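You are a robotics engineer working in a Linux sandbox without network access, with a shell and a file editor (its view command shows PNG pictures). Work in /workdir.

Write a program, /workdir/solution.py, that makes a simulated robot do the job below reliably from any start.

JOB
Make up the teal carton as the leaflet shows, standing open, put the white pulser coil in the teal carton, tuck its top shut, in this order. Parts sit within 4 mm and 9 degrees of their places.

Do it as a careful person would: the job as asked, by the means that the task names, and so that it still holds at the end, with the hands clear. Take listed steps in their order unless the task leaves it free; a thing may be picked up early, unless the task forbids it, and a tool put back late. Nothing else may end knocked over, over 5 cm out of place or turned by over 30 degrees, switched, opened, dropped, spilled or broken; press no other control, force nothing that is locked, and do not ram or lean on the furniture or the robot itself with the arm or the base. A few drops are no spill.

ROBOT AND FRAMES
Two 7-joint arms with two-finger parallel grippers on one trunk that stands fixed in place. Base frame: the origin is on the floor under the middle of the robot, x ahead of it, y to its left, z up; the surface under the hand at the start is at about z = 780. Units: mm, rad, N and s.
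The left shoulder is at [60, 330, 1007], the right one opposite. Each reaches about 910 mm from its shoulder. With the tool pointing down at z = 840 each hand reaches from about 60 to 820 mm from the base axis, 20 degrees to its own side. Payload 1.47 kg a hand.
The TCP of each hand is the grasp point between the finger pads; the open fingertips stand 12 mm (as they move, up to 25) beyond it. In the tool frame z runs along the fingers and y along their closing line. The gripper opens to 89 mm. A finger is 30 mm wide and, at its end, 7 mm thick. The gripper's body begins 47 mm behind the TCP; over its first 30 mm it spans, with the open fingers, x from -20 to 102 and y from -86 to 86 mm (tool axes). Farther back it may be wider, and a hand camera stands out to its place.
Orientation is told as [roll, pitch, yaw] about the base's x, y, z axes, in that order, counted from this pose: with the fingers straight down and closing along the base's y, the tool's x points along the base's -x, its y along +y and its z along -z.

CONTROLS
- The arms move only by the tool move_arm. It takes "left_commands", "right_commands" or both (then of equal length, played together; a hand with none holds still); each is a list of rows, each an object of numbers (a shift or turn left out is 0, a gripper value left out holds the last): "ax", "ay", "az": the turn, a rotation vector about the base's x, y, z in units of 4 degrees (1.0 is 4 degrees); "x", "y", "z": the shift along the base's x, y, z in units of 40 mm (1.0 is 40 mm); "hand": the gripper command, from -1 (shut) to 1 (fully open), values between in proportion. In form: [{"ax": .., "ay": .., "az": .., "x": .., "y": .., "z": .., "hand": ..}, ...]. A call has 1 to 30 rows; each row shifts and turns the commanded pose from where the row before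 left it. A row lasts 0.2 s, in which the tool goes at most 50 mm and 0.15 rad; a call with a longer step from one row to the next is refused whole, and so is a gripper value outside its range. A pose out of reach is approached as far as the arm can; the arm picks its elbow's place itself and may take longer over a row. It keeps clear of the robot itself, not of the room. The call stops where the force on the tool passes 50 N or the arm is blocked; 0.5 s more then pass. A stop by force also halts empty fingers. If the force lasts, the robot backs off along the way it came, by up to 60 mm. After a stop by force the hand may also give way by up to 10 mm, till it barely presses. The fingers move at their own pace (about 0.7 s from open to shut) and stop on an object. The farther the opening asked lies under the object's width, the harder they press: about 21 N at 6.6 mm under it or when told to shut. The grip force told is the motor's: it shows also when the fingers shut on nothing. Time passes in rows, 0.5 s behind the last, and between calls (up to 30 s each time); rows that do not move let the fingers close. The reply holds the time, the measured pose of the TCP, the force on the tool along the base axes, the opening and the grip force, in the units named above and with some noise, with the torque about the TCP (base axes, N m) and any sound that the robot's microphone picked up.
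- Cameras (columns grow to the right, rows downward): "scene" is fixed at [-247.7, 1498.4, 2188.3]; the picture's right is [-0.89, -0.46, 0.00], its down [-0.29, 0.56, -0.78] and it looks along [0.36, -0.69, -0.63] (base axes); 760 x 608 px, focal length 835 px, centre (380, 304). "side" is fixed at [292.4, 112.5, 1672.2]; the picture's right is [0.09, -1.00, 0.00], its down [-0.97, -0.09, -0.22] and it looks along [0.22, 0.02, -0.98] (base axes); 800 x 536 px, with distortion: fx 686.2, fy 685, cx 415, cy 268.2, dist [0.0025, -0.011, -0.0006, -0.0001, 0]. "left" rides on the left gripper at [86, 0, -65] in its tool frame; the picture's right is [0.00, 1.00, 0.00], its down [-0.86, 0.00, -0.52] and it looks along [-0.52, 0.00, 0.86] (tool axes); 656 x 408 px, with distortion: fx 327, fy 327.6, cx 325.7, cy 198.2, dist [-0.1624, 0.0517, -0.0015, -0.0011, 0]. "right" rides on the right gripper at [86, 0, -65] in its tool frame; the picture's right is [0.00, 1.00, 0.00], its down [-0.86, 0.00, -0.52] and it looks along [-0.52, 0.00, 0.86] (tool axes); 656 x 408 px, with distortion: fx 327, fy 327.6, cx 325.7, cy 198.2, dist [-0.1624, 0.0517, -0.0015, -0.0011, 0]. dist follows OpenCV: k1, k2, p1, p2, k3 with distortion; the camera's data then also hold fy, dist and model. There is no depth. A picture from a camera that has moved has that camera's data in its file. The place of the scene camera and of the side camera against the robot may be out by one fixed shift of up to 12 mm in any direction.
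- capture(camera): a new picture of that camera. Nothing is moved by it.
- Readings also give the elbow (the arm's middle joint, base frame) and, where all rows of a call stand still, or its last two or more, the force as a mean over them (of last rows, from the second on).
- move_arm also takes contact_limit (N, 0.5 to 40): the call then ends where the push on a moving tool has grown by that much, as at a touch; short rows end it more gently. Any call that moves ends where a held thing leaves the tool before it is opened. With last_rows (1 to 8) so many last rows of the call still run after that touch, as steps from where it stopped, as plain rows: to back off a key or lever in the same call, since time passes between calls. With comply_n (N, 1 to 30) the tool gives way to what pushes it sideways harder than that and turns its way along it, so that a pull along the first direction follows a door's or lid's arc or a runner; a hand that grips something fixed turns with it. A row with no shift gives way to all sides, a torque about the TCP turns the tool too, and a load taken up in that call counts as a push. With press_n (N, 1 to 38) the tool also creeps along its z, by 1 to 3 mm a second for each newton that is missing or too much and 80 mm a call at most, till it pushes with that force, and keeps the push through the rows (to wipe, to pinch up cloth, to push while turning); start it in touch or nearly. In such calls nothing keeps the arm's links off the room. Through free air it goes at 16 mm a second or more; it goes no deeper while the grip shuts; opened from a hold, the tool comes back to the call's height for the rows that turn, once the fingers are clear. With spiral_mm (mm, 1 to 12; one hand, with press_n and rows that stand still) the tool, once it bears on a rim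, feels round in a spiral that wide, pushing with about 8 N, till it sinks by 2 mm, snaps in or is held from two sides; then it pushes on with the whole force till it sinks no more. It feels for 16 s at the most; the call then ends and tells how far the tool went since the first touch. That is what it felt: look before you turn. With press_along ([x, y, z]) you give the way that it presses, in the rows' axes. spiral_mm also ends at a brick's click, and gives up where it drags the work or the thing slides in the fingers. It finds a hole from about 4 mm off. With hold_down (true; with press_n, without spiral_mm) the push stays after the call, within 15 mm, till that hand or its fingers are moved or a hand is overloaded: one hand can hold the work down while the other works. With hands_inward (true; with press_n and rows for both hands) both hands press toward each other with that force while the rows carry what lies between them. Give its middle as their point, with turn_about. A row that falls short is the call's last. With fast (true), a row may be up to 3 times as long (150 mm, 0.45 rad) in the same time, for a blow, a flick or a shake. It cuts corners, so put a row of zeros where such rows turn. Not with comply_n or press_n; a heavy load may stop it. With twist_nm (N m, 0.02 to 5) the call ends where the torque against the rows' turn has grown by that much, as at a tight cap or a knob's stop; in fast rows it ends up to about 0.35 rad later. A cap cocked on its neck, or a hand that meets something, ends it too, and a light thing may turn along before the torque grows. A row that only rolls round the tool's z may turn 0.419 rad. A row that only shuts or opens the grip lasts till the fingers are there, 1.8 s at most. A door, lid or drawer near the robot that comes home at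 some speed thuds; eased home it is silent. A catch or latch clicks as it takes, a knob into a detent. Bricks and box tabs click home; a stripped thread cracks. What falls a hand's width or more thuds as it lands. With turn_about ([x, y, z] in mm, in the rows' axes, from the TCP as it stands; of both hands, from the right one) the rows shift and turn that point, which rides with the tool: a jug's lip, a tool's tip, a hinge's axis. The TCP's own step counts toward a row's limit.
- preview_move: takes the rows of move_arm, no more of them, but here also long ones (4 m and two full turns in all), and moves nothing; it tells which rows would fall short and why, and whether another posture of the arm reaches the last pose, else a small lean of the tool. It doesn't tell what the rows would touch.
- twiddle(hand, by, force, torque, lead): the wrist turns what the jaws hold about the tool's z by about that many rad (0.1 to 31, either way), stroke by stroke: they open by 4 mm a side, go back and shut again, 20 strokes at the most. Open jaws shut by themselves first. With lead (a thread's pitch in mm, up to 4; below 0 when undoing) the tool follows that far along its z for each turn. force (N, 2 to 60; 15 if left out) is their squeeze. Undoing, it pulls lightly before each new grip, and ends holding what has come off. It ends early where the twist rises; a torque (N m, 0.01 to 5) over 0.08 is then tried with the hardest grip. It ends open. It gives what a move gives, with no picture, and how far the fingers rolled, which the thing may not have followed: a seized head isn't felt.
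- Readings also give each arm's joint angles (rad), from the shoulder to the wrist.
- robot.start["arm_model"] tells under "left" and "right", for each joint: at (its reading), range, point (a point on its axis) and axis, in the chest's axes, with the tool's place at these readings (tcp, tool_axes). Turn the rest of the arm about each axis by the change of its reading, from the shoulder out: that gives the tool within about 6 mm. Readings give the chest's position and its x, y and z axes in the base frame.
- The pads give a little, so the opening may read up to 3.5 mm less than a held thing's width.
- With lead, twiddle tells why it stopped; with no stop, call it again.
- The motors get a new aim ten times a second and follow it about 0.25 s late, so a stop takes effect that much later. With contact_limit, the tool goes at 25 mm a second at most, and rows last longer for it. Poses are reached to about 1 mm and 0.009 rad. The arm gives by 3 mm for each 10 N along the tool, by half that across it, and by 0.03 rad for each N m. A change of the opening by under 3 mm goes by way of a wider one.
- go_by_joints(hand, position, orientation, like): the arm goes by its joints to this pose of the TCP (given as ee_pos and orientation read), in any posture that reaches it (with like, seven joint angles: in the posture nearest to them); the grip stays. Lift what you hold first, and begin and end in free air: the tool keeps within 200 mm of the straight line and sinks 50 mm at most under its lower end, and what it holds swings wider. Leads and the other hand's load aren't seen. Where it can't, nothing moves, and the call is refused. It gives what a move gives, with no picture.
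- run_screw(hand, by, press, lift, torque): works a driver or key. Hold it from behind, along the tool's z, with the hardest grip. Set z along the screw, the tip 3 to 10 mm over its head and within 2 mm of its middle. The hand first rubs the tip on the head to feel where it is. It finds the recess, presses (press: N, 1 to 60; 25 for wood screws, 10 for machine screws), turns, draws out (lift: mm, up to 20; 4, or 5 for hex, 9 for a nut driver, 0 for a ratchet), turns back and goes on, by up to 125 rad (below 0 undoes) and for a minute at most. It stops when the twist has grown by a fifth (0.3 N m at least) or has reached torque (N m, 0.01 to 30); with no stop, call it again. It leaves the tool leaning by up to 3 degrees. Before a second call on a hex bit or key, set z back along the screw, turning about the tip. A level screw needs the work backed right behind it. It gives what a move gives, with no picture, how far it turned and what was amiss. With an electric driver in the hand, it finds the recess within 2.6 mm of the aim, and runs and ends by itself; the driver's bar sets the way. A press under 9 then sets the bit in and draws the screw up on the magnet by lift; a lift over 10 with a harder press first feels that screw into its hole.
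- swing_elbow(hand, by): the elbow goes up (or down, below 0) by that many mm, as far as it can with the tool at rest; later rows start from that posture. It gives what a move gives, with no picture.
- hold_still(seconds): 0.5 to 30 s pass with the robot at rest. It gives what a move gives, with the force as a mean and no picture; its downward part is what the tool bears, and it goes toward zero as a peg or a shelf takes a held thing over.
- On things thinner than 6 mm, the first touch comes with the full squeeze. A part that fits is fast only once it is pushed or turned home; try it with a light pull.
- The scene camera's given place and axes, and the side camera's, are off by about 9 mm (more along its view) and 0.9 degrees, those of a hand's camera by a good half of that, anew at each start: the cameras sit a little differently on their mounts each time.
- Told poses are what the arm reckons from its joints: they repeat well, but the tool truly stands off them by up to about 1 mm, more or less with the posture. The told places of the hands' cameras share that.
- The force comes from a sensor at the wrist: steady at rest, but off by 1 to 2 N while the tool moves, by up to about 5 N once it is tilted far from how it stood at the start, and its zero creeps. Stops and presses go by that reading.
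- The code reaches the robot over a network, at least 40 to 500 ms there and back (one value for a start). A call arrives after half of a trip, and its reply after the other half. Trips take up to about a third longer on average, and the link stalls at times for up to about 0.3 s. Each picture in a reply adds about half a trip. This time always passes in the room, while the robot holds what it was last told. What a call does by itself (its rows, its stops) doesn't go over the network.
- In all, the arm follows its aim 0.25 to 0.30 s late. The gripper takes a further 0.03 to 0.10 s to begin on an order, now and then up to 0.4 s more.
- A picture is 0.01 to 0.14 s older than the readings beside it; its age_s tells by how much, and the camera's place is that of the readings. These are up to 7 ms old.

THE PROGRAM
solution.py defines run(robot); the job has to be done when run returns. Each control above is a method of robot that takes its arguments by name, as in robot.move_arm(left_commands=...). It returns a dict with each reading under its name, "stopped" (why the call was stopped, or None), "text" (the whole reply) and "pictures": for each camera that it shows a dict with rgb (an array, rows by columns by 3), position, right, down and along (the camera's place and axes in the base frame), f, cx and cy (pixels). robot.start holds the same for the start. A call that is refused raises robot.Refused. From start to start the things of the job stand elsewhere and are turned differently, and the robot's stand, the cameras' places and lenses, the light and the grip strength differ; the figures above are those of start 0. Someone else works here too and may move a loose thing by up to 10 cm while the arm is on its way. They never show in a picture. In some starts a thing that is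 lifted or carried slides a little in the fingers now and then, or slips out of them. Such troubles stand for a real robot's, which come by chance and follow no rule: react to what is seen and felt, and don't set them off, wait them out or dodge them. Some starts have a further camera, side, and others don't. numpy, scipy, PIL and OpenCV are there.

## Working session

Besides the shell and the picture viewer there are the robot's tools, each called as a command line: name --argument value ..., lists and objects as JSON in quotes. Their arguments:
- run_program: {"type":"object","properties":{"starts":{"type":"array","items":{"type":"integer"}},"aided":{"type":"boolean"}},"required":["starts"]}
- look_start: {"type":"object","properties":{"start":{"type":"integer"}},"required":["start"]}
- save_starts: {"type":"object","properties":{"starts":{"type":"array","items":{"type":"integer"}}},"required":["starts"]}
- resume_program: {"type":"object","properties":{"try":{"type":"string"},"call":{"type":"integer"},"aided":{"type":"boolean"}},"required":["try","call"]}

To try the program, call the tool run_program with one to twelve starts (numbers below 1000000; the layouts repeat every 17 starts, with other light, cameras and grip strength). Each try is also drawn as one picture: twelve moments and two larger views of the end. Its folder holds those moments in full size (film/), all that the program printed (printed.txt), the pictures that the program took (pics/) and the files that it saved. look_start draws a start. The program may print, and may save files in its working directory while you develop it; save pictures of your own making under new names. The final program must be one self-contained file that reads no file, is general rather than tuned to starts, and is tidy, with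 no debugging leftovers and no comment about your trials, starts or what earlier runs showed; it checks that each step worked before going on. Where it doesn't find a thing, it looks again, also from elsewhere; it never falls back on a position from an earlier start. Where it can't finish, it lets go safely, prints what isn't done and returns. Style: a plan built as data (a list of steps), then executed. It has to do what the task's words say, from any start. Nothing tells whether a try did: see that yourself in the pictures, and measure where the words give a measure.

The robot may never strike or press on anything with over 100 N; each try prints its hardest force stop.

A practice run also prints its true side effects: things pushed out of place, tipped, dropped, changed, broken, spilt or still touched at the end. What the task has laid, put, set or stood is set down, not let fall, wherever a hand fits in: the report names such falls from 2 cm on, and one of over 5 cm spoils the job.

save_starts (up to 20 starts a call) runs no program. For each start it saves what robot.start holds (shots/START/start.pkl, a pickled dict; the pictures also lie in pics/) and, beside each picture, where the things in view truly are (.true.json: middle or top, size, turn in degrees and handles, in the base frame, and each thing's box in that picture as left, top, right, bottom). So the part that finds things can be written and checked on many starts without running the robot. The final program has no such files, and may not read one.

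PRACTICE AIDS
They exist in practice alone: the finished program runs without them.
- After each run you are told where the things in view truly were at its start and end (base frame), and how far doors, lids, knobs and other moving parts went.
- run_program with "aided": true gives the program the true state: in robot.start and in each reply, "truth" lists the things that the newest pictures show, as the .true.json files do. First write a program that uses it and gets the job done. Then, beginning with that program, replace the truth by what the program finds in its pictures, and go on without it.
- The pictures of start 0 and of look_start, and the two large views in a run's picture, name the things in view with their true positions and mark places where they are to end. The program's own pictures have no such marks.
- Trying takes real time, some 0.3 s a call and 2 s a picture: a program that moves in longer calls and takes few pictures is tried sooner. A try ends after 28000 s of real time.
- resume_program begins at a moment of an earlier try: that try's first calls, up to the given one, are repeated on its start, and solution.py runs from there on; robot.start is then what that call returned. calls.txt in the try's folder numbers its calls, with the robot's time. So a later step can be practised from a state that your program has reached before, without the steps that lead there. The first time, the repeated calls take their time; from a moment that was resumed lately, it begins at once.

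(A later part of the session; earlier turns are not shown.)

```bash
cd /workdir && cat src/d_job.py
```

```text
# ---------------------------------------------------------------- the job

def holder_grip(pitch, tip):
    """The left TCP in the carton frame: fingers on front and back, the hand pitched toward the top."""
    return tips(BASE, rot(X, -pitch) @ frame(-Z, Y), tip, SIDE)[0]


def across(lean=0, away=0):
    """The right hand in an end frame, closing across the lid's hinge; it leans toward the
    tuck's side and away from the left hand."""
    return rot(X, -away) @ frame(rot(Y, lean) @ -Z, Y)


def facing(point, distance, yaw, lean=0, aside=0):
    """A hand that points at a place from that far, leaning toward its camera's side and across."""
    R = rot(Z, yaw) @ rot(Y, lean) @ rot(X, aside) @ down(0)
    return pose(R, point - R @ (25, 0, distance))


ALONG = frame(-Z, -X)                  # the right hand closing along the lid's hinge
CARRY, STEADY = holder_grip(15, (0, -3.5, -4)), holder_grip(25, (0, -3.5, 9))
UPRIGHT = pose(frame(Y, -X))           # the carton on its spot, the top lid's hinge away from the robot
INVERTED = pose(rot(X, -90))
CLEAR = pose(rot(X, -3), (0, 4, 0.6))  # keeps the right hand off the left one's camera
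BETWEEN = pose(rot(X, -5), (0, -2, 1))     # the same, with the fingers between the upright dust flaps
REACHING = pose(rot(X, -8), (0, 1, 0.6))   # the same, with the fingertips low
HOLDING = pose(rot(X, -8), (0, -4, 1.3))   # the same, with a fingertip on both dust flaps
ENTRY = 101                            # a tuck bent this far goes in between the wall and the dust flaps
STATION = 170                          # the carton is made up this high over the table
SHOULDER = {"left": np.array([60, 330]), "right": np.array([60, -330])}
LOOKOUTS = ((0, (530, -20)), (30, (520, 170)), (-20, (560, -140)), (-70, (520, -20)))
CARTON, COIL = Load(SIDE, "find the carton"), Load(COIL_WIDE, "find the coil")
SIDELONG = (-0.34, -0.29, -0.17, 2.5, 1.03, 1.47, -2.24)   # the left arm with its hand level
PARKING = {"left": (pose(down(0), (380, 380, 1110)), (0.3, 0.15, 0.05, 2.0, 0.0, 1.0, 0.4)),
           "right": (pose(down(0), (400, -300, 1100)), (0.7, 0.2, 0.0, 1.6, 0.0, 1.3, 0.5))}


class Job:
    def __init__(self, robot):
        self.link = Link(robot)
        self.left, self.right = Arm(self.link, "left"), Arm(self.link, "right")
        self.views = [View(robot.start["pictures"][arm.side], arm.mount)
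                      for arm in (self.right, self.left) if arm.side in robot.start["pictures"]]
        self.carton = None             # as last seen
        self.rest = self.table = self.coil = self.spot = self.station = None
        self.grip = CARRY              # the left TCP in the carton frame
        self.E = None                  # the end being worked on
        self.coil_grip = None          # the right TCP where it took the coil, and its lean
        self.packed = False            # whether the coil is in the carton

    def park(self, arm):
        arm.rise(TABLE + 220)
        arm.swing(*PARKING[arm.side])

    def look_around(self, *likely):
        """Pictures of the table from one place after another, those of the likely places first."""
        self.park(self.right)
        self.park(self.left)
        for yaw, place in chain(((0, place[:2]) for place in likely), LOOKOUTS):
            yield self.right.look(facing(np.r_[place, TABLE], 215, yaw, -22, 15 * (place[1] > 100)))

    def set_down(self, arm, T):
        """Put a hand's load on the table with the TCP at T, and take the hand away."""
        arm.lower(T)
        arm.release(arm.load.width + 18)
        arm.back_off(85, step=15)

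    # ------------------------------------------------------------ finding things

    def find_blank(self):
        for view in chain(() if self.carton else self.views, self.look_around()):
            matches = [search(view, [lying(place, yaw, 6) for yaw in range(0, 360, 10)], 24, 4)
                       for place in patches(view, TABLE + REST)]
            score, blank = max(matches, key=lambda match: match[0], default=(0, None))
            if score > 0.45:
                self.carton, share = fit([view], blank, (1, 5, 5, 6, 0, 0, 0, 3))
                if share > 0.6:
                    self.park(self.left)
                    return
        raise Setback("the flat carton is not in sight")

    def calibrate(self, arm, poses):
        """Solve the place of a hand's camera, and that of the blank, from several views of it."""
        views = [arm.look(T) for T in poses]
        blank, share = fit(views, self.carton, (0.5, 12, 12, 4, 1, 1, 1, 3), arm.mount, reach=40)
        if share < 0.6:
            arm.mount[:] = 0
            self.park(arm)
            raise Setback("the flat carton is not where it was", "find the blank")
        arm.mount[:3] -= finger_miss(views, arm.pose, arm.gap) * arm.pose[:3, 2] @ views[-1].told[:3, :3]
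        self.carton = fit(views, blank, (2, 2, 2, 1, 1, 1, 1, 3), reach=4)[0]

    def survey(self):
        place, arm = self.carton.K[:3, 3], self.right
        toward = heading(place[:2] - SHOULDER["right"])
        self.park(arm)
        way = rot(Z, toward) @ rot(Y, -30) @ -Z
        poses = [pose(frame(way, rot(Z, toward + yaw) @ X), place - 150 * way) for yaw in (-95, -10, 75)]
        self.calibrate(arm, poses)
        self.rest = level(self.carton.K)
        views = self.views[:1] + list(islice(self.look_around(), 2))
        self.table = TableMap(views, place)
        self.find_coil(views)
        self.choose_spot()
        self.park(arm)

    def find_coil(self, views=(), likely=(), skip=()):
        """Pick out likely places in wide views, and look at each from close by."""
        arm, seen = self.right, list(skip)
        rest = apply(self.rest, [(x, 0, PIN_TOP) for x in (-25, 0, 25)])
        for view in chain(views, self.look_around(*likely)):
            for score, F in spot_coil(view, pose(p=(550, 0, TABLE + PIN_TOP)), 330, 12):
                place = F[:3, 3]
                if score < 0.06 or self.table.at(self.table.to_edge, place)[0] < 15:
                    continue
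                if all(np.linalg.norm(place - other) > 25 for other in chain(seen, rest)):
                    seen.append(place)
                    toward = heading(place[:2] - SHOULDER["right"])
                    score, F = spot_coil(arm.look(facing(place, 135, toward, -18)), pose(p=place), 30)[0]
                    if score > 0.14:
                        self.coil = F
                        return
        raise Setback("the coil is not in sight")

    def recover_coil(self):
        """Look for a lost coil in the carton, then under the hand, then all over the table."""
        under = self.right.aim[:3, 3]
        self.right.rise(TABLE + 150)
        if self.sight_contents():
            return "steady the carton"
        self.find_coil(likely=[under], skip=[self.carton.K[:3, 3]])
        return "pick up the coil"

    def look_from_three_sides(self, place):
        toward, views = heading(place[:2] - SHOULDER["right"]), []
        for turn, lean in ((-130, 32), (0, 5), (120, 32)):
            self.right.turn_to(facing(place, 180, toward + turn, lean), strict=False)
            views.append(self.right.look())
        return views

    def find_carton(self):
        """Find a carton that was dropped or moved, and see how it has come to rest."""
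        last = self.left.aim if self.carton.K[2, 3] > TABLE + 60 else self.carton.K
        last, seen = np.r_[last[:2, 3], TABLE + HALF], []
        self.park(self.right)
        self.park(self.left)
        nearby = self.look_from_three_sides(last)   # from above, an open carton shows no print
        for view in chain(nearby, self.look_around()):
            for place in sorted(patches(view, TABLE + HALF), key=lambda place: np.linalg.norm(place - last)):
                off = np.linalg.norm(place - last)
                if off > 350 or self.table.at(self.table.to_tall, place)[0] < 3:
                    continue
                if all(np.linalg.norm(place - other) > 30 for other in seen):
                    seen.append(place)
                    views = nearby if off < 40 else self.look_from_three_sides(place)
                    carton, score = locate(views, self.carton, place)
                    if score > 0.4:
                        return self.take_up(carton)
        raise Setback("the carton is not in sight")

    def take_up(self, carton):
        """Bring the hands to a carton that was found again; tells how to go on with it."""
        self.carton = carton
        if carton.upright:
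            return "restand the carton"
        if self.packed:
            raise Setback("the carton has fallen over with the coil in it")
        self.park(self.right)
        self.left.turn_to((pose(down(heading(carton.K[:3, 1])), carton.K[:3, 3] + 150 * Z), 76))
        return "lift the carton"

    def choose_spot(self):
        """The place for the carton that leaves both hands the most room, near the rest, and the
        station: a place in the air near it where the right hand reaches well."""
        def lack(have, need):
            return np.maximum(need - have, 0)

        places = np.array([(x, y, TABLE) for x in range(455, 720, 6) for y in range(-250, 250, 6)])
        rest = apply(self.rest, [(x, y, 0) for x in (-40, 0, 45) for y in (-22, 22)])
        reach = {side: np.linalg.norm(places[:, :2] - SHOULDER[side], axis=1) for side in SHOULDER}
        table, options = self.table, []
        for yaw in (-8, -2, 5, 14, 23):
            R = rot(Z, yaw)
            near = (np.r_[rest, [self.coil[:3, 3]]] - places[:, None]) @ R
            apart = np.linalg.norm(near[..., :2], axis=2)
            lane = np.hypot(lack(55, abs(near[..., 0])), lack(70, abs(near[..., 1] - 90)))
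            to_edge = table.at(table.to_edge, places)
            hemmed = 5 * lack(to_edge, 40) + 0.35 * lack(to_edge, 90) + 5 * lack(750, reach["left"])
            for behind, need in ((-100, 80), (-80, 75), (0, 112), (100, 80), (200, 45), (300, 15)):
                hemmed += 2 * lack(table.at(table.to_tall, places + R @ Y * behind), need)
            cost = hemmed + 5 * lack(645, reach["right"])
            cost += 3 * lack(apart[:, :-1].min(1), 75) + 3 * lack(lane[:, :-1].min(1), 8)
            cost += 2 * lack(apart[:, -1], 95) + 2 * lack(lane[:, -1], 22)
            cost += 1.5 * lack(self.coil_grips(places, R @ X)[1].max(0), 18)
            cost += 0.03 * np.linalg.norm(places - self.rest[:3, 3], axis=1) + 0.1 * abs(yaw - 12)
            spot = places[cost.argmin()]
            aloft = hemmed + 20 * lack(585, reach["right"]) + 0.1 * np.linalg.norm(places - spot, axis=1)
            options.append((cost.min(), pose(R, spot), pose(R, places[aloft.argmin()] + STATION * Z)))
        _, self.spot, self.station = min(options, key=lambda option: option[0])

    # ------------------------------------------------------------ opening the blank

    def sight_blank(self):
        place, yaw = self.carton.K[:3, 3], heading(self.carton.K[:3, 1])
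        self.park(self.left)
        self.calibrate(self.left, [facing(place, 115, turn, lean)
                                   for turn, lean in ((yaw - 170, -18), (yaw - 85, -18), (yaw, 12), (yaw, -15))])
        self.rest = level(self.carton.K)

    def astray(self):
        """How far the blank has to go along the rest, so that a finger gets behind its lower edge."""
        near, far = apply(inv(self.rest), self.carton.edges)
        return -4 - near[0] if near[2] < far[2] - 1 else (44 if self.carton.flat else 53) - far[0]

    def open_blank(self):
        """Squeeze the blank by its folded edges and bend it past square, so that it stays open."""
        arm, R, blank = self.left, down(90), self.carton
        near, far = apply(inv(level(blank.K)), blank.edges)
        slope, edge = heading((far - near)[::2]), np.linalg.norm(far - near) / 2
        fresh = blank.flat and near[2] > far[2] - 1    # it lies as it came, over the rest's rib
        way = 1 if fresh or slope > 0 else -1          # toward the robot or away from it
        D = level(blank.K) @ pose(rot(Y, -slope), (REST + HALF * np.sin(np.radians(blank.corner))) * Z)
        deep, steep = 13 if fresh else 8, 15 if blank.flat else 9
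        side = -1 if fresh else way                    # the finger at the higher edge goes down first
        push = np.clip((4.5 if fresh else 2) - side * self.astray(), 1.5, 9)

        def first_finger(out, z, lean):
            return tips(D, rot(Y, side * lean) @ R, (side * (edge + out), 0, z), OPEN, side)

        def both(x, z, lean, gap):
            leaning = rot(Y, -way * lean) @ R
            return tips(self.rest, leaning, np.array([BLOCK + way * (x - BLOCK), 0, z]) + 10.5 * leaning[:, 2], gap)

        arm.hover(first_finger(7, 70, steep), first_finger(5, 19, steep))
        for last in (False, True):
            seen, share = fit([arm.look()], blank, (1, 4, 4, 3, 1, 1, 3, 3))
            if share < 0.4 or np.linalg.norm((seen.K - blank.K)[:3, 3]) > 4:
                raise Setback("the flat carton has moved", "find the blank" if fresh else "find the carton")
            if not last:
                arm.move(first_finger(3.5, -deep, steep), step=5, contact_limit=3 if fresh else 8)
        gripping = first_finger(-push, -min(deep, 11), 0.5)
        arm.move(first_finger(-push, -deep, steep), first_finger(-push, -deep, deep / 2), gripping,
                 step=5, turn=0.03, contact_limit=8)
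        if fresh:                      # the grip stalls till the hand rises
            arm.grip(37)
            rises = [shift(arm.aim, D[:3, :3] @ by) for by in ((0, 0, 3), (0, 0, 7), (8, 0, 36.7))]
            arm.attempt(*rises, both(24, 58, 2, 37), step=45)
            arm.attempt(both(22, 57, 12, 37), both(18.8, 54.6, 22, 37), step=10)
        else:                          # its lowest corner stays on the rest's block
            path = []
            for gap in np.linspace(min(2 * edge - 1, 85), 37, 13):
                half = np.degrees(np.arccos(gap / 2 / SIDE))
                lean = min(half, 22 if way > 0 else 34)
                x, _, z = rot(Y, -lean) @ Z * SIDE * np.sin(np.radians(half))
                path.append(both(38 + x, 15.5 + z, lean, gap))
            arm.attempt(*path, turn=0.15)
        if arm.gap > 80:
            arm.move(gripping[0], step=10, contact_limit=3)
            arm.grip(OPEN)
            arm.back_off(50, step=10)
            raise Setback("the flat carton does not open", "find the blank")
        self.link.wait(1)
        arm.move(both(19, 50, 22, 48), both(17, 46, 20, 58), both(14, 44, 12, 68), both(14, 44, 0, 76),
                 step=10, turn=0.05)
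        self.link.wait(1)
        self.carton = lying(arm.aim[:3, 3], heading(self.rest[:3, 0]), 90)
        arm.hover(shift(arm.aim, 45 * Z))

    def sight_lying(self):
        arm, K = self.left, self.carton.K
        views = [arm.look((facing(K[:3, 3], 95, heading(K[:3, 1]), 10, aside), 76)) for aside in (-28, 0)]
        carton, score = refit(views, self.carton)
< truncated lines 275-457 >
...   if share < 0.5 or np.linalg.norm(off[:3, 3]) > 12 or np.degrees(np.linalg.norm(rotvec(off[:3, :3]))) > 12:
            raise Setback("the carton does not stand where it was put", "find the carton")
        self.carton = carton
        return views[1]

    def steady(self):
        left = self.left
        self.sight_standing()
        T = self.carton.K @ STEADY
        out = self.carton.K[:3, 2]
        left.hover((shift(T, 45 * out + 10 * Z), 62))
        left.move(shift(T, 18 * out), T, step=10)
        self.take_hold(STEADY)
        self.inspect("top", (1.5, 1, 3, 1, 1, 1))

    # ------------------------------------------------------------ the flaps of one end

    def trace(self, *stops, step, offset=CLEAR):
        """Lead the right hand's fingertips through stops of lean, x, z, opening and finger."""
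        self.right.move(*[tips(self.E @ offset, across(lean), (x, 0, z), gap, finger)
                          for lean, x, z, gap, finger in stops], step=step, turn=0.08)

    def crease(self, end):
        """Take the tuck between the fingers and swing the lid back under it, which bends the tuck in."""
        arm, hinge = self.right, np.array([-HALF, 0, 0.5])
        E = self.E @ CLEAR
        arm.hover(tips(E, across(), hinge + 75 * Z, 56))
        arm.move(tips(E, across(), hinge + 45 * Z, 6.5)[0], step=10)
        arm.grip(6.5)
        path = ((-12, 8, 6), (-25, 15, 6), (-38, 22, 6), (-50, 27, 5), (-61, 30, 3))
        arm.move(*[tips(E, across(lean), hinge + rot(Y, lid) @ Z * LID - across(lean) @ (0, aside, 2), 6.5, -1)
                   for lid, lean, aside in path], step=5)
        arm.grip(16)
        arm.back_off(50, step=8)
        if self.sight_folds(end)[1] < 35:
            raise Setback("the tuck is not creased")

    def sight_folds(self, end):
        """The angles of a lid that stands up or leans back, and of its tuck."""
        for lean, x in ((0, -45), (-20, -85)):     # from one place the tuck may be seen edge on
            view = self.right.look(tips(self.E @ CLEAR, across(lean), (x, -15, 85), 16))
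            self.carton = folds(view, self.carton, end)
            lid, tuck, _ = getattr(self.carton, end)
            if tuck >= 35:
                break
        return lid, tuck

    def lay_back(self):
        """Bend the top lid far back, out of the coil's and the fingers' way."""
        if self.sight_folds("top")[0] > -10:
            self.unbend("top")
        self.trace((22, -8, 60, 6.5, -1), (22, -12, 29, 6.5, -1), step=20, offset=BETWEEN)
        self.trace((22, -24, 23, 6.5, -1), (20, -31, 13, 6.5, -1), step=4, offset=BETWEEN)
        self.trace((10, -38, 6, 6.5, -1), (-2, -43, 0.3, 6.5, -1), step=4)
        self.link.wait(2)
        self.trace((10, -38, 6, 6.5, -1), step=10)
        self.trace((20, -30, 14, 6.5, -1), (22, -18, 28, 6.5, -1), (10, -10, 65, 16, -1), step=10, offset=BETWEEN)
        self.carton = replace(self.carton, top=(-72, *self.carton.top[1:]))

    def widen(self):
        """Bend the weak top dust flap outward, so that the coil's foot gets past it."""
        arm = self.right
        arm.hover(tips(self.E, across(), (2, -1.5, 60), 6.5))
        arm.move(tips(self.E, across(), (2, -1.5, 12), 6.5), step=12)
        arm.move(tips(self.E, across(), (2, 15.5, 12), 6.5), step=4)
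        self.link.wait(1)
        arm.hover(tips(self.E, across(), (2, 8, 14), 6.5), tips(self.E, across(), (2, 8, 65), 16), step=12)
        self.carton = replace(self.carton, top=(*self.carton.top[:2], -25))

    def pinch_flaps(self):
        """Sweep both bottom dust flaps inward at once, and press them flat, the stiff one the deeper."""
        arm, E = self.right, self.E
        arm.hover(tips(E, ALONG, (3, 0, 60), 58))
        arm.move(tips(E, ALONG, (3, 0, 9), 58), step=15)
        arm.grip(8)
        arm.move(*[tips(E, rot(X, 6) @ ALONG, (3, 0, z), 8) for z in (5, 1.9)], step=3)
        self.link.wait(2)
        arm.hover(tips(E, ALONG, (3, 0, 65), 8), step=15)
        self.carton = replace(self.carton, bottom=(*self.carton.bottom[:2], 60))

    def push_flaps(self):
        """Fold the top dust flaps one by one with a corner of the shut fingers."""
        arm = self.right

        def corner(away, y, z, side):
            R = across(away=away)
            return tips(self.E, R, np.array([2, y, z]) + side * 15 * R[:, 0], 8)

        arm.hover(corner(0, 38, 45, 1), step=20)
        arm.move(corner(0, 38, 14, 1), corner(0, 28, 14, 1), step=6)
        arm.move(corner(0, 16, 11, 1), corner(0, 8, 6, 1), corner(0, 3, 3, 1), step=3)
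        self.link.wait(1)
        arm.move(corner(0, 3, 35, 1), corner(35, -28, 32, -1), step=20)
        arm.move(corner(35, -28, 16, -1), step=6)
        arm.move(corner(35, -18, 13, -1), corner(35, -11, 7, -1), corner(35, -8, -1.5, -1), step=3)
        self.link.wait(2)
        arm.hover(corner(35, -8, 30, -1), tips(self.E, across(), (0, 0, 65), 8), step=15)
        self.carton = replace(self.carton, top=(*self.carton.top[:2], 60))

    def sight_lid(self, end, view=None):
        """Tells whether an end is tucked shut, and notes the angles of its lid and tuck."""
        view, believed = view or self.inspect(end)[0], getattr(self.carton, end)[0]
        upright = min(believed, 0)     # till it leans over, only its blank inside shows
        for lean in (20, -20, None):   # glare may hide its print from one side
            self.carton = folds(view, self.carton, end, [*range(90, 17, -4), upright], (0, 70, ENTRY))
            lid, tuck, _ = getattr(self.carton, end)
            if lid > 10 or believed < 10 or not lean:
                return lid > 84 and tuck > 45
            view = self.right.look(tips(self.E, across(lean, 8), (1.6 * lean, -10, 85), self.right.opening))

    def bring_lid_over(self):
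        """One finger lifts the lid along its arc and tips it over while the other holds the dust flaps down."""
        self.trace((-9, -74, 58, 86, -1), step=25, offset=REACHING)
        self.right.grip(86)
        self.trace((-9, -74, -7, 86, -1), step=10, offset=REACHING)
        self.trace((-9, -63.5, -7, 79, -1), (-5, -62.8, 1, 79, -1), (-2, -60, 11, 79, -1), (0, -54.5, 19, 71, -1),
                   (0, -43.5, 26, 56, -1), (4, -26, 28, 38, -1), step=5, offset=REACHING)
        self.trace((12, 10, 3.5, 38, 1), step=5, offset=HOLDING)
        self.trace((15, 10, 3.5, 26.5, 1), step=2.5, offset=HOLDING)
        self.trace((13, -4, 22, 30.5, -1), (10, 0, 16.5, 34, -1), (3, -1, 10.8, 34, -1), step=4)

    def aim_tuck(self, end):
        """One finger holds the lid while the other bends the tuck, little by little, till it points
        at the slot behind the wall; tells whether it does."""
        arm = self.right
        doubt = np.r_[1.5, 1, 1, 1, 1, 1, 2, 0, 0, 0, 0]
        doubt[FOLDS[end]] = 5, 15
        guess = replace(self.carton, **{end: (65, getattr(self.carton, end)[1], 80)})
        self.carton = fit([arm.look()], guess, doubt, reach=10)[0]
        self.E = self.carton.K @ ENDS[end]
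        self.trace((3, -1.3, 10.8, 29, -1), (3, -1.3, 10.8, 25, -1), (11.5, 23, 5.8, 28.5, 1), step=3)
        for _ in range(9):
            tuck = cut_edges(arm.look(), self.E)[1]
            if tuck > ENTRY - 2:
                break
            arm.grip(arm.opening - np.clip((ENTRY - tuck) / 4.5, 0.8, 2.5))
        return abs(tuck - ENTRY) < 6.5

    def dip_tuck(self):
        """Take the finger off the tuck, and lower the lid till the tuck is in the slot."""
        arm = self.right
        x = apply(inv(self.E) @ arm.pose, (0, arm.gap / 2, finger_length(arm.gap)))[0] + 2
        path = ((11, x, 5.8), (10, x, 2.4), (2.5, x + 1, 2.4))
        self.trace(*[(*stop, arm.opening, 1) for stop in path], step=1.5)

    def unbend(self, end):
        """Lead the lid back by the tuck's edge, and push that edge outward: the tuck opens again."""
        self.trace((5, 26, 12, 30, 1), (0, 26, 50, 30, 1), (0, 33, 45, 6.5, -1), (0, 33, 3, 6.5, -1), step=10)
        path = ((0, 20, 3), (0, 12, 8), (0, 3.5, 21), (3, -12.7, 30), (8, -31, 30), (12, -45, 23),
                (15, -53, 13.5), (15, -65, 20.5))
        self.trace(*[(lean, x + 7, z, 6.5, -1) for lean, x, z in path], step=5)
        self.link.wait(1)
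        self.trace((15, -50, 25, 6.5, -1), (5, -35, 65, 6.5, -1), step=10)
        self.carton = replace(self.carton, **{end: (-45, 70, getattr(self.carton, end)[2])})

    def tuck(self, end):
        self.sight_lid(end)
        lid = getattr(self.carton, end)[0]
        if lid < 78:
            if lid > -5:
                self.unbend(end)
            self.bring_lid_over()
            if not self.aim_tuck(end):
                self.unbend(end)
                raise Setback("the tuck does not point at the slot")
            self.dip_tuck()
        gap = self.right.opening
        self.trace((3, 4, 4.5, gap, -1), (0, 7, 0.8, gap, -1), step=2)
        self.trace((0, 8, 60, gap, -1), step=15)
        self.carton = replace(self.carton, **{end: (90, ENTRY, 90)})
        if not self.sight_lid(end):
            raise Setback("the lid is not tucked in")
        self.carton = replace(self.carton, **{end: (90, ENTRY, 90)})

    # ------------------------------------------------------------ the coil

    def coil_grips(self, middles, toward_lid):
        """Ways to take the coil by its sides, as yaw and lean, and the room that each leaves
        beside a carton standing at each of these places."""
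        def distance(points, others):
            return np.linalg.norm((points[:, None] - others)[..., :2], axis=2).min(0)

        first = wrap(heading(self.coil[:3, 0]) + 30, 180) - 30
        ways, rooms = [(yaw, lean) for lean in (0, -12) for yaw in (first, first + 180) if yaw < 175], []
        for yaw, lean in ways:
            T = pose(rot(Z, yaw) @ rot(Y, lean) @ down(0), self.coil[:3, 3])
            fingers = apply(T, [(0, y, 0) for y in (-38, -15, 15, 38)])
            body = apply(T, [(102, 0, -62), (60, 0, -62), (0, 60, -62), (0, -60, -62)])
            room = np.minimum(distance(fingers, middles) - 50,
                              distance(np.r_[fingers, body], middles + 45 * toward_lid) - 44)
            clear = self.table.at(self.table.to_tall, body).min() - 8
            rooms.append(np.minimum(room, min(2 * clear, 20)) + 0.4 * lean - 0.01 * abs(yaw + 70))
        return ways, np.array(rooms)

    def pick_coil(self):
        if self.packed:
            return "steady the carton"
        arm = self.right
        arm.hover(shift(arm.aim, 25 * Z))
        ways, rooms = self.coil_grips(self.carton.K[None, :3, 3], -self.carton.K[:3, 0])
        if rooms.max() < 0:
            self.choose_spot()
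            if np.linalg.norm((self.standing - self.carton.K)[:3, 3]) > 15:
                raise Setback("the coil lies too near the carton", "restand the carton")
        yaw, lean = ways[rooms.argmax()]
        R = rot(Z, yaw) @ rot(Y, lean) @ down(0)
        floor = self.coil[:3, 3] - PIN_TOP * Z
        arm.turn_to(tips(BASE, R, floor + 110 * Z, 40))
        for height, slack, limit in ((50, 8, 40), (9, 2.5, 4)):
            stopped = arm.attempt(tips(BASE, R, floor + height * Z, 40), step=12, contact_limit=limit)
            score, F = spot_coil(arm.look(), self.coil, 30)[0]
            off = inv(self.coil) @ F
            if score < (0.07 if np.linalg.norm(off[:3, 3]) < slack else 0.14):
                raise Setback("the coil has been moved", "find the coil")
            self.coil = F
            floor = F[:3, 3] - PIN_TOP * Z
            if stopped or np.linalg.norm(off[:3, 3]) > slack or abs(wrap(heading(off[:3, 0]), 180)) > 10:
                raise Setback("the coil is not between the fingers")
        arm.seize(COIL, 14)
        self.coil_grip = arm.aim, lean
        arm.hover(shift(arm.aim, 30 * Z), shift(arm.aim, 85 * Z))

    def put_coil_back(self):
        arm, T = self.right, self.coil_grip[0]
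        arm.rise(TABLE + 130, step=10)
        arm.turn_to(shift(T, 85 * Z))
        self.set_down(arm, T)

    def put_coil(self):
        """Lower the coil along the flap that was bent outward, and let it go as deep as the fingers fit in."""
        arm = self.right

        def over(y, z, away=self.coil_grip[1]):
            return tips(self.carton.K @ ENDS["top"], across(away=away), (0.6, y, z), COIL_WIDE)[0]

        arm.turn_to(over(10, 60, 10))
        carton, share = fit([arm.look()], self.carton, (3, 0.3, 3, 0.2, 3, 0.2), reach=10)
        if share < 0.35:
            self.put_coil_back()
            raise Setback("the carton does not stand where it was put", "find the carton")
        if np.linalg.norm((carton.K - self.carton.K)[:3, 3]) > 3:
            self.carton = carton
        arm.hover(over(4, 50), over(4, 34), step=15)
        arm.attempt(over(4, 22), over(0.5, 16), over(0, -4.5), step=4, contact_limit=3)
        if arm.pose[2, 3] > over(0, 2.5)[2, 3]:
            raise Setback("the coil does not go into the carton")
        arm.release(COIL_WIDE + 4)
        arm.hover(shift(arm.aim, 25 * Z), shift(arm.aim, 70 * Z), step=8)
        if not self.sight_contents():
            raise Setback("the coil is not seen in the carton", "find the coil")

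    def sight_contents(self):
        """Tells whether the coil stands in the carton."""
        arm, E = self.right, self.carton.K @ ENDS["top"]
        arm.turn_to(tips(E, across(), (0, -58, 62), arm.opening))
        score, F = spot_coil(arm.look(), pose(p=[*E[:2, 3], TABLE + PIN_TOP + 2]), 12)[0]
        self.packed = score > 0.08
        if self.packed:
            self.coil = F
        return self.packed

    # ------------------------------------------------------------ ending

    def finish(self):
        self.let_go()
        if not self.sight_lid("top", self.sight_standing()):
            raise Setback("the top has sprung open", "steady the carton")
        self.right.hover(shift(self.right.aim, 60 * Z))

    def clear_hands(self):
        """After a setback, lift the right hand clear, and the left one if it has come out empty."""
        with suppress(Setback):
            self.right.rise(min(self.right.pose[2, 3] + 70, TABLE + 300), step=15)
            if not self.left.load:
                self.left.grip(max(self.left.opening, 62))
                self.left.attempt(shift(self.left.pose, -50 * self.left.pose[:3, 2]), step=15)

    def give_up(self):
        """Set down what the hands hold, and take them away."""
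        left, right = self.left, self.right
        with suppress(Setback):
            if right.load == COIL:
                self.put_coil_back()
            elif right.load:
                self.set_down(right, tips(self.standing @ ENDS["top"], ALONG, (0, 0, -8.5), SIDE)[0])
            self.park(right)
        with suppress(Setback):
            if left.load and self.held[2, 1] > 0.5:
                self.stand()
            elif left.load:
                self.set_down(left, shift(self.spot, (HALF + 1) * Z) @ CARRY)
            left.rise(TABLE + 150)
```

```bash
cd /workdir && sed -n 272,462p src/d_job.py
```

```text
        arm, K = self.left, self.carton.K
        views = [arm.look((facing(K[:3, 3], 95, heading(K[:3, 1]), 10, aside), 76)) for aside in (-28, 0)]
        carton, score = refit(views, self.carton)
        if score < 0.4:
            raise Setback("the carton does not lie where it was", "find the carton")
        self.carton = carton

    def put_blank_back(self):
        """Push a blank that has slipped to where it can be gripped. Only its edges are touched:
        squashed flat, it would not open any more."""
        def stroke(R, gap, finger, *stops):
            return [tips(self.rest, R, (x, 0, z), gap, finger) for x, z in stops]

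        arm = self.left
        for _ in range(5):
            near, far = apply(inv(self.rest), self.carton.edges)
            by = self.astray()
            if abs(far[1]) > 25 or near[0] < -65 or far[2] < 10:
                raise Setback("the flat carton has fallen off its rest", "find the carton")
            if abs(by) < 2.7:
                return "open the blank"
            if by > 0:                 # with a finger on either side of the rest
                x = near[0] - 15
                path = stroke(down(0), 52, 0, (x - 10, 80), (x - 8, 30), (x - 8, 5), (x + by, 5), (x + by - 5, 5))
            else:
                x, touch = far[0], max(far[0] + by - 0.18 * (far[2] - 12), 45.5)
                path = stroke(rot(Y, 10) @ down(90), OPEN, 1,
                              (x - 12, 85), (x + 3, 40), (x + 3, 12), (touch, 12), (x + by + 5, 12))
            arm.turn_to(path[0])
            arm.hover(path[1], step=20)
            arm.attempt(*path[2:], step=3, contact_limit=8)
            arm.hover(shift(arm.aim, 70 * Z), step=15)
            self.carton = replace(self.carton, K=shift(self.carton.K, by * self.rest[:3, 0]))
            self.sight_lying()
        raise Setback("the flat carton does not go back into its place")

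    def lift_carton(self):
        """Take the lying carton by its upright walls and bring it to the station, bottom up."""
        arm = self.left
        self.sight_lying()
        if self.carton.corner < 50:
            raise Setback("the carton has folded flat again", "put the blank back")
        quarter = self.carton.quarter
        grip = shift(CARRY, quarter % 2 * 10 * Y)
        place, toward_top = self.carton.K[:3, 3], self.carton.K[:3, 1]
        slope = np.clip(np.degrees(np.arcsin(toward_top[2])), -15, 30)
        T = pose(rot(Z, heading(toward_top) - 90) @ rot(X, slope), place) @ grip
        arm.move(shift(T, 25 * Z), T, step=15)
        self.take_hold(pose(rot(Y, 90 * quarter)) @ grip if quarter else CARRY)
        arm.move(shift(T, 40 * Z), step=10)
        arm.turn_to(pose(self.station[:3, :3], place + 70 * Z) @ grip)
        arm.hover(self.station @ INVERTED @ CARRY)

    # ------------------------------------------------------------ the carton in the left hand

    def take_hold(self, grip):
        self.left.seize(CARTON, 38)
        self.grip = grip

    @property
    def held(self):
        """Where the carton should be, going by the left hand."""
        return self.left.pose @ inv(self.grip)

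    def inspect(self, end, doubt=(1.5, 3, 3, 3, 1, 1, 4)):
        """Look at the held carton from both hands; returns the right one's view, and how far the
        carton is off its place."""
        arm, K = self.right, self.held
        views = [self.left.look(), arm.look(tips(K @ ENDS[end], across(away=20), (0, 15, 80), arm.opening))]
        self.carton, share = fit(views, replace(self.carton, K=K), doubt)
        self.E = self.carton.K @ ENDS[end]
        if share < 0.4:
            raise Setback("the carton is not seen in the left hand")
        off = inv(K) @ self.carton.K
        return views[1], off[:3, 3], np.degrees(rotvec(off[:3, :3]))

    def reseat(self, grip, pinch):
        """Take the carton by its sides, and let the left hand grip it anew: that squares it.
        If the left hand is to come from another side, it makes room for the turn."""
        left, right, end = self.left, self.right, ENDS["bottom"]
        K, T, turning = self.held, left.pose, self.grip[:3, 2] @ grip[:3, 2] < 0.7
        off = inv(K) @ self.carton.K
        tilt = np.degrees(rotvec(off[:3, :3])[0])
        E = K @ pose(rot(X, tilt * (abs(tilt) > 3)), off[:3, 3] * (0, 1, 1)) @ end
        right.turn_to(tips(E, ALONG, (0, 0, 75), 60))
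        right.move(tips(E, ALONG, (0, 0, 30), 60), tips(E, ALONG, (0, 0, -8.5), SIDE)[0], step=15)
        right.grip(pinch)
        left.release(66 if turning else 54)
        try:
            goal = tips(T @ inv(grip) @ end, ALONG, (0, 0, -8.5), SIDE)[0]
            if turning:
                left.back_off(55, step=15)
                right.turn_to(goal, strict=False)
                left.move(T, step=10)
            right.attempt(goal, step=3, turn=0.05)
            self.take_hold(grip)
        finally:
            right.grip(58)
            right.back_off(85, step=20)

    def square(self):
        if self.grip[:3, 2] @ CARRY[:3, 2] < 0.7:
            self.carton = replace(self.carton, K=self.held)
            self.reseat(CARRY, 42)
        self.right.hover(tips(self.held @ ENDS["bottom"], across(away=20), (0, 60, 120), 60))
        self.inspect("bottom", (1.5, 5, 5, 6, 1, 1, 10))
        self.reseat(CARRY, 43)
        self.carton = replace(self.carton, corner=90)
        _, off, turn = self.inspect("bottom")
        if abs(self.carton.corner - 90) > 5 or abs(off).max() > 4.5 or abs(turn).max() > 4:
            raise Setback("the carton is not square in the hand")

    def roll(self, way, K):
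        left, right = self.left, self.right
        right.hover(shift(right.aim, (0, -120, 40)))
        left.hover(left.aim @ pose(rot(Z, 90 * way)), self.station @ K @ STEADY)

    def turn_over(self):
        self.reseat(STEADY, 41)
        self.roll(1, UPRIGHT)
        _, off, turn = self.inspect("top")
        if abs(off).max() > 5 or abs(turn).max() > 5:
            self.roll(-1, INVERTED)
            self.inspect("bottom", (1.5, 5, 5, 6, 1, 1, 2))
            raise Setback("the carton has slid in the fingers")

    # ------------------------------------------------------------ the carton on its spot

    @property
    def standing(self):
        return shift(self.spot, (HALF + 1) * Z) @ UPRIGHT

    def stand(self):
        left, right = self.left, self.right
        right.hover(shift(right.aim, (0, -90, 20)))
        if not left.lower(self.standing @ self.grip):
            left.hover(shift(left.aim, 90 * Z))
            self.coil = shift(self.spot, PIN_TOP * Z)   # nothing else is loose on the table
            self.choose_spot()
            raise Setback("something is in the way of the carton")
        self.carton = replace(self.carton, K=self.standing)
        self.let_go()
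        try:
            self.sight_standing()
        finally:
            left.hover(shift(left.aim, self.spot[:3, :3] @ (0, 110, 110)))

    def restand(self):
        """Carry the standing carton to its spot and hold it there, or over it if the lid is yet to be laid back."""
        arm, E = self.right, self.carton.K @ ENDS["top"]
        arm.turn_to(tips(E, ALONG, (0, 0, 75), 66))
        arm.move(tips(E, ALONG, (0, 0, 30), 66), tips(E, ALONG, (0, 0, -8.5), SIDE)[0], step=15)
        arm.seize(CARTON, 38)
        T = tips(self.standing @ ENDS["top"], ALONG, (0, 0, -8.5), SIDE)[0]
        arm.hover(shift(arm.aim, 45 * Z), step=15)
        arm.turn_to(shift(T, 45 * Z))
        self.set_down(arm, T)
        self.carton = replace(self.carton, K=self.standing)
        self.steady()
        if self.packed:
            return "fold the top dust flaps"
        if self.carton.top[0] > -50:
            arm.hover(shift(arm.aim, (0, -120, 150)))
            self.left.hover(shift(self.left.aim, 45 * Z), self.station @ UPRIGHT @ STEADY)
            self.inspect("top")
        return "crease the top tuck"

    def let_go(self):
        """Open the left hand and draw it out level, from under the lid."""
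        left = self.left
        left.release(62)
        T = pose(left.aim[:3, :3], [*left.aim[:2, 3], (self.carton.K @ STEADY)[2, 3]])
        out = self.carton.K[:3, 2]
        left.hover(T, shift(T, 22 * out), shift(T, 45 * out + 8 * Z), step=8)

    def sight_standing(self):
        """Measure the free carton with both cameras; returns the view from above."""
        K = self.carton.K
        T = K @ STEADY
        if self.left.aim[2, 2] < -0.9:
            self.left.swing(shift(T, 240 * K[:3, 2] + 200 * Z), SIDELONG)
        views = [self.left.look(shift(T, 30 * Z - 135 * T[:3, 2])),
                 self.right.look(tips(K @ ENDS["top"], across(away=10), (0, 10, 75), self.right.opening))]
        carton, share = fit(views, self.carton, (4, 1, 4, 0.5, 5, 0.5))
        off = inv(self.standing) @ carton.K
        if share < 0.5 or np.linalg.norm(off[:3, 3]) > 12 or np.degrees(np.linalg.norm(rotvec(off[:3, :3]))) > 12:
            raise Setback("the carton does not stand where it was put", "find the carton")
        self.carton = carton
        return views[1]

    def steady(self):
```

```bash
cd /workdir && cat src/e_plan.py src/a_geom.py src/b_arm.py
```

```text
# ---------------------------------------------------------------- the plan

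# A lasting step stays done when a setback leads back to an earlier one.
Step = namedtuple("Step", "name action arguments lasting", defaults=((), False))

PLAN = [
    Step("find the blank", Job.find_blank),
    Step("survey the table", Job.survey, lasting=True),
    Step("measure the blank", Job.sight_blank),
    Step("open the blank", Job.open_blank),
    Step("lift the carton", Job.lift_carton),
    Step("square the carton", Job.square),
    Step("crease the bottom tuck", Job.crease, ("bottom",), lasting=True),
    Step("fold the bottom dust flaps", Job.pinch_flaps, lasting=True),
    Step("tuck the bottom shut", Job.tuck, ("bottom",), lasting=True),
    Step("turn the carton over", Job.turn_over),
    Step("crease the top tuck", Job.crease, ("top",), lasting=True),
    Step("lay the top lid back", Job.lay_back),
    Step("widen the opening", Job.widen),
    Step("stand the carton", Job.stand),
    Step("pick up the coil", Job.pick_coil),
    Step("put the coil in", Job.put_coil),
    Step("steady the carton", Job.steady),
    Step("fold the top dust flaps", Job.push_flaps, lasting=True),
    Step("tuck the top shut", Job.tuck, ("top",)),
    Step("let go", Job.finish),
]
# These run only after a setback; each tells at which step the work goes on.
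REMEDIES = [
    Step("put the blank back", Job.put_blank_back),
    Step("find the carton", Job.find_carton),
    Step("restand the carton", Job.restand),
    Step("find the coil", Job.recover_coil),
]
TRIES = 5


def execute(job, plan, remedies):
    steps = {step.name: step for step in plan + remedies}
    names = [step.name for step in plan]
    following = dict(zip(names, names[1:]))
    failures, done = Counter(), set()
    name = reached = names[0]
    while name:
        step = steps[name]
        reached = name if name in names else reached
        try:
            onward = None if name in done else step.action(job, *step.arguments)
            if step.lasting:
                done.add(name)
            name = onward or following.get(name)
        except Setback as setback:
            print(f"{name}: {setback}")
            failures[name] += 1
            job.clear_hands()
            if failures[name] >= TRIES:
                job.give_up()
                print("Not done:", ", ".join(n for n in names[names.index(reached):] if n not in done))
                return
            name = setback.remedy or name
    print("The coil is in the carton, and the carton is shut.")


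def run(robot):
    execute(Job(robot), PLAN, REMEDIES)
"""Make up a reverse tuck end carton, put the pulser coil in and tuck the top shut.

The left hand opens the flat blank and holds the carton, the right hand works its flaps.

Carton frame: origin in the middle, x toward the front (the panel with the bottom lid),
y toward the top, z toward the side that the left hand comes from.
End frame: origin in the middle of an opening, z out of it, x from the lid's hinge toward
the side where the tuck goes in, y away from the left hand.
Units: mm, degrees and N.
"""
import re
from collections import Counter, namedtuple
from contextlib import suppress
from dataclasses import dataclass, replace
from itertools import chain, islice, product

import cv2
import numpy as np
from scipy.spatial import ConvexHull
from scipy.spatial.transform import Rotation

TABLE = 780.0            # height of the table
SIDE = 44.0              # the carton is a cube
HALF = SIDE / 2
LID, TUCK, FLAP = 43.0, 13.3, 21.4
CARD = 0.3               # half the thickness of the card
REST, BLOCK = 16.5, 23.0  # the blank lies this high on its rest; the middle of the rest's block
COIL_WIDE = 24.0         # width of the coil's white block
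PIN, PIN_TOP = 9.7, 19.0  # its copper pins: how far from the middle, how high
OPEN = 88.8              # widest opening of a gripper
BEVEL = 1.2              # of the fingertips' corners
MOUNT_DOUBT = (3, 3, 8, 0.4, 0.4, 0.4)   # how far a hand camera may sit off its told place
PLAIN, TEAL, NAVY = range(3)             # the inks on the carton
X, Y, Z = np.eye(3)


class Setback(Exception):
    """A step did not work; the plan goes on at the step named as remedy, or tries this one again."""

    def __init__(self, what, remedy=None):
        super().__init__(what)
        self.remedy = remedy


# ---------------------------------------------------------------- geometry

def unit(v):
    v = np.asarray(v, float)
    return v / np.linalg.norm(v)


def rot(axis, degrees):
    return cv2.Rodrigues(unit(axis) * np.radians(degrees))[0]


def rotvec(R):
    return Rotation.from_matrix(R).as_rotvec()


def pose(R=np.eye(3), p=(0, 0, 0)):
    T = np.eye(4)
    T[:3, :3], T[:3, 3] = R, p
    return T


def frame(z, x):
    z = unit(z)
    x = unit(x - z * (x @ z))
    return np.column_stack([x, np.cross(z, x), z])


def inv(T):
    return pose(T[:3, :3].T, -T[:3, :3].T @ T[:3, 3])


def apply(T, points):
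    return np.asarray(points, float) @ T[:3, :3].T + T[:3, 3]


def shift(T, by):
    return pose(T[:3, :3], T[:3, 3] + by)


def nudge(change):
    """The motion given by a shift and a rotation vector in degrees."""
    return pose(cv2.Rodrigues(np.radians(change[3:6]))[0], change[:3])


def about(point, axis, degrees):
    """The motion that turns things about a line."""
    R = rot(axis, degrees)
    return pose(R, point - R @ point)


def heading(v):
    return np.degrees(np.arctan2(v[1], v[0]))


def wrap(angle, period=360.0):
    return (angle + period / 2) % period - period / 2


def down(yaw):
    """Fingers straight down, the camera on the side that yaw points to."""
    return frame(-Z, rot(Z, yaw) @ X)


def level(K):
    """The frame on the table under a lying carton, with y toward its top."""
    return pose(rot(Z, heading(K[:3, 1]) - 90), [*K[:2, 3], TABLE])


def finger_length(gap):
    """How far the fingertips stand beyond the TCP; the fingers swing on parallel links."""
    return np.sqrt(55.0 ** 2 - (gap / 2 - 9) ** 2) - 30.04


def tips(F, R, point, gap, finger=0):
    """Waypoint with the fingertips at a point of the frame F: their middle (finger 0), or the
    inner edge of the finger on the tool's +y (1) or -y (-1) side."""
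    tcp = np.asarray(point, float) - R[:, 2] * finger_length(gap) - R[:, 1] * finger * gap / 2
    return F @ pose(R, tcp), gap


BASE = pose()
ENDS = {"bottom": pose(frame(-Y, -X), -HALF * Y), "top": pose(frame(Y, X), HALF * Y)}
FOLDS = {"top": slice(7, 9), "bottom": slice(9, 11)}   # their places among a carton's changes


# ---------------------------------------------------------------- the arms

class Link:
    """The robot and its newest readings."""

    def __init__(self, robot):
        self.robot = robot
        self.reading = robot.start

    def call(self, control, **arguments):
        try:
            self.reading = getattr(self.robot, control)(**arguments)
        except self.robot.Refused as refusal:
            raise Setback(f"{control} was refused: {refusal}") from refusal
        return self.reading["stopped"]

    def wait(self, seconds):
        self.call("hold_still", seconds=seconds)


Load = namedtuple("Load", "width remedy")   # what a hand holds, and the step that finds it if it is lost


class Arm:
    """One arm. Waypoints are poses of the TCP, or pairs of a pose and an opening."""
    SHORT = "it fell short"

    def __init__(self, link, side):
        self.link, self.side = link, side
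        self.aim = self.pose
        self.opening = self.gap
        self.mount = np.zeros(6)       # how the camera sits off its told place
        self.load = None

    def read(self, name):
        return self.link.reading[f"{self.side}_{name}"]

    @property
    def pose(self):
        turn = Rotation.from_euler("xyz", self.read("orientation")).as_matrix()
        return pose(turn @ down(180), self.read("ee_pos"))

    @property
    def gap(self):
        return self.read("finger_gap")

    def look(self, *waypoints):
        """A picture from the end of these waypoints, or from as near to it as the arm reaches."""
        if waypoints:
            self.hover(*waypoints, strict=False)
        return View(self.link.robot.capture(camera=self.side)["pictures"][self.side], self.mount)

    def rows(self, waypoints, step, turn):
        """Rows of move_arm along the waypoints, each with the pose and opening it ends at."""
        rows, T, gap = [], self.aim, self.opening
        for waypoint in waypoints:
            goal, goal_gap = waypoint if isinstance(waypoint, tuple) else (waypoint, gap)
            way, spin = goal[:3, 3] - T[:3, 3], rotvec(goal[:3, :3] @ T[:3, :3].T)
            n = int(np.ceil(max(np.linalg.norm(way) / step, np.linalg.norm(spin) / turn, 1)))
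            values = np.r_[way / 40, np.degrees(spin) / 4] / n
            for part in np.arange(1, n + 1) / n:
                row = dict(zip(("x", "y", "z", "ax", "ay", "az"), values.tolist()))
                opening = gap + (goal_gap - gap) * part
                if goal_gap != gap:
                    row["hand"] = self.command(opening)
                there = pose(cv2.Rodrigues(spin * part)[0] @ T[:3, :3], T[:3, 3] + way * part)
                rows.append((row, there, opening))
            T, gap = goal, goal_gap
        return rows

    @staticmethod
    def command(gap):
        return float(np.clip(gap / 44.5 - 1, -1, 1))

    def attempt(self, *waypoints, step=40, turn=0.13, **options):
        """Go along the waypoints; returns why the arm stopped short, or None."""
        rows = self.rows(waypoints, step, turn)
        while rows:
            batch = rows[:30]
            stopped = self.send([row for row, _, _ in batch], **options)
            if not stopped:
                _, self.aim, self.opening = batch[-1]
                rows = rows[30:]
                if np.linalg.norm((self.pose - self.aim)[:3, 3]) < 6:
                    continue
                stopped = self.SHORT
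            self.aim = self.pose
            row = re.search(r"row (\d+)", stopped)
            if "held thing left" not in stopped or not row:
                return stopped
            # The opening shows no loss, so it was only a flap that slipped off a finger.
            rest = rows[min(int(row.group(1)), len(rows)) - 1:]
            self.opening = rest[0][2]
            rows = self.rows([(T, gap) for _, T, gap in rest], step, turn)
        return None

    def send(self, rows, **options):
        stopped = self.link.call("move_arm", **{f"{self.side}_commands": rows}, **options)
        if self.load and self.gap < self.load.width - 4:
            remedy, self.load, self.aim = self.load.remedy, None, self.pose
            raise Setback(f"the {self.side} hand has lost its load", remedy)
        return stopped

    def move(self, *waypoints, strict=True, **options):
        """Go along the waypoints; unless strict, as near to them as the arm reaches."""
        stopped = self.attempt(*waypoints, **options)
        if stopped and (strict or stopped != self.SHORT):
            raise Setback(f"the {self.side} arm stopped: {stopped}")

    def hover(self, *waypoints, **options):
        """Move to a place in free air, and count what follows from where the tool truly is."""
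        self.move(*waypoints, **options)
        self.aim = self.pose

    def turn_to(self, waypoint, **options):
        """Hover to a waypoint with the fingers down, turning the way that the wrist allows."""
        T = waypoint[0] if isinstance(waypoint, tuple) else waypoint
        now, then = (wrap(heading(F[:3, 0]) - 30) + 30 for F in (self.aim, T))
        between = [pose(down((now + then) / 2), (self.aim + T)[:3, 3] / 2)] if abs(now - then) > 150 else []
        self.hover(*between, waypoint, **options)

    def rise(self, height, **options):
        if self.aim[2, 3] < height:
            self.hover(shift(self.aim, (height - self.aim[2, 3]) * Z), strict=False, **options)

    def back_off(self, distance, **options):
        self.hover(shift(self.aim, -self.aim[:3, 2] * distance), **options)

    def grip(self, gap):
        self.send([{"hand": self.command(gap)}])
        self.opening = gap

    def seize(self, load, gap):
        """Shut on a thing, and watch from now on that it stays in the fingers."""
        self.grip(gap)
        if abs(self.gap - load.width) > 4:
            raise Setback(f"the {self.side} hand has missed its grip", load.remedy)
        self.load = load

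    def release(self, gap):
        self.load = None
        self.grip(gap)

    def lower(self, T):
        """Bring the load down to a pose till it touches; tells whether it got there."""
        self.hover(shift(T, 45 * Z))
        self.attempt(shift(T, 6 * Z), step=5, contact_limit=5)
        self.attempt(shift(T, -6 * Z), step=1, contact_limit=3.5)
        return self.pose[2, 3] < T[2, 3] + 10

    def swing(self, T, posture):
        """Go to a pose high in free air by the joints, in about the posture given."""
        angles = Rotation.from_matrix(T[:3, :3] @ down(180).T).as_euler("xyz")
        stopped = self.link.call("go_by_joints", hand=self.side, position=T[:3, 3].tolist(),
                                 orientation=angles.tolist(), like=list(posture))
        self.aim = self.pose
        if stopped:
            raise Setback(f"the {self.side} arm stopped: {stopped}")
```

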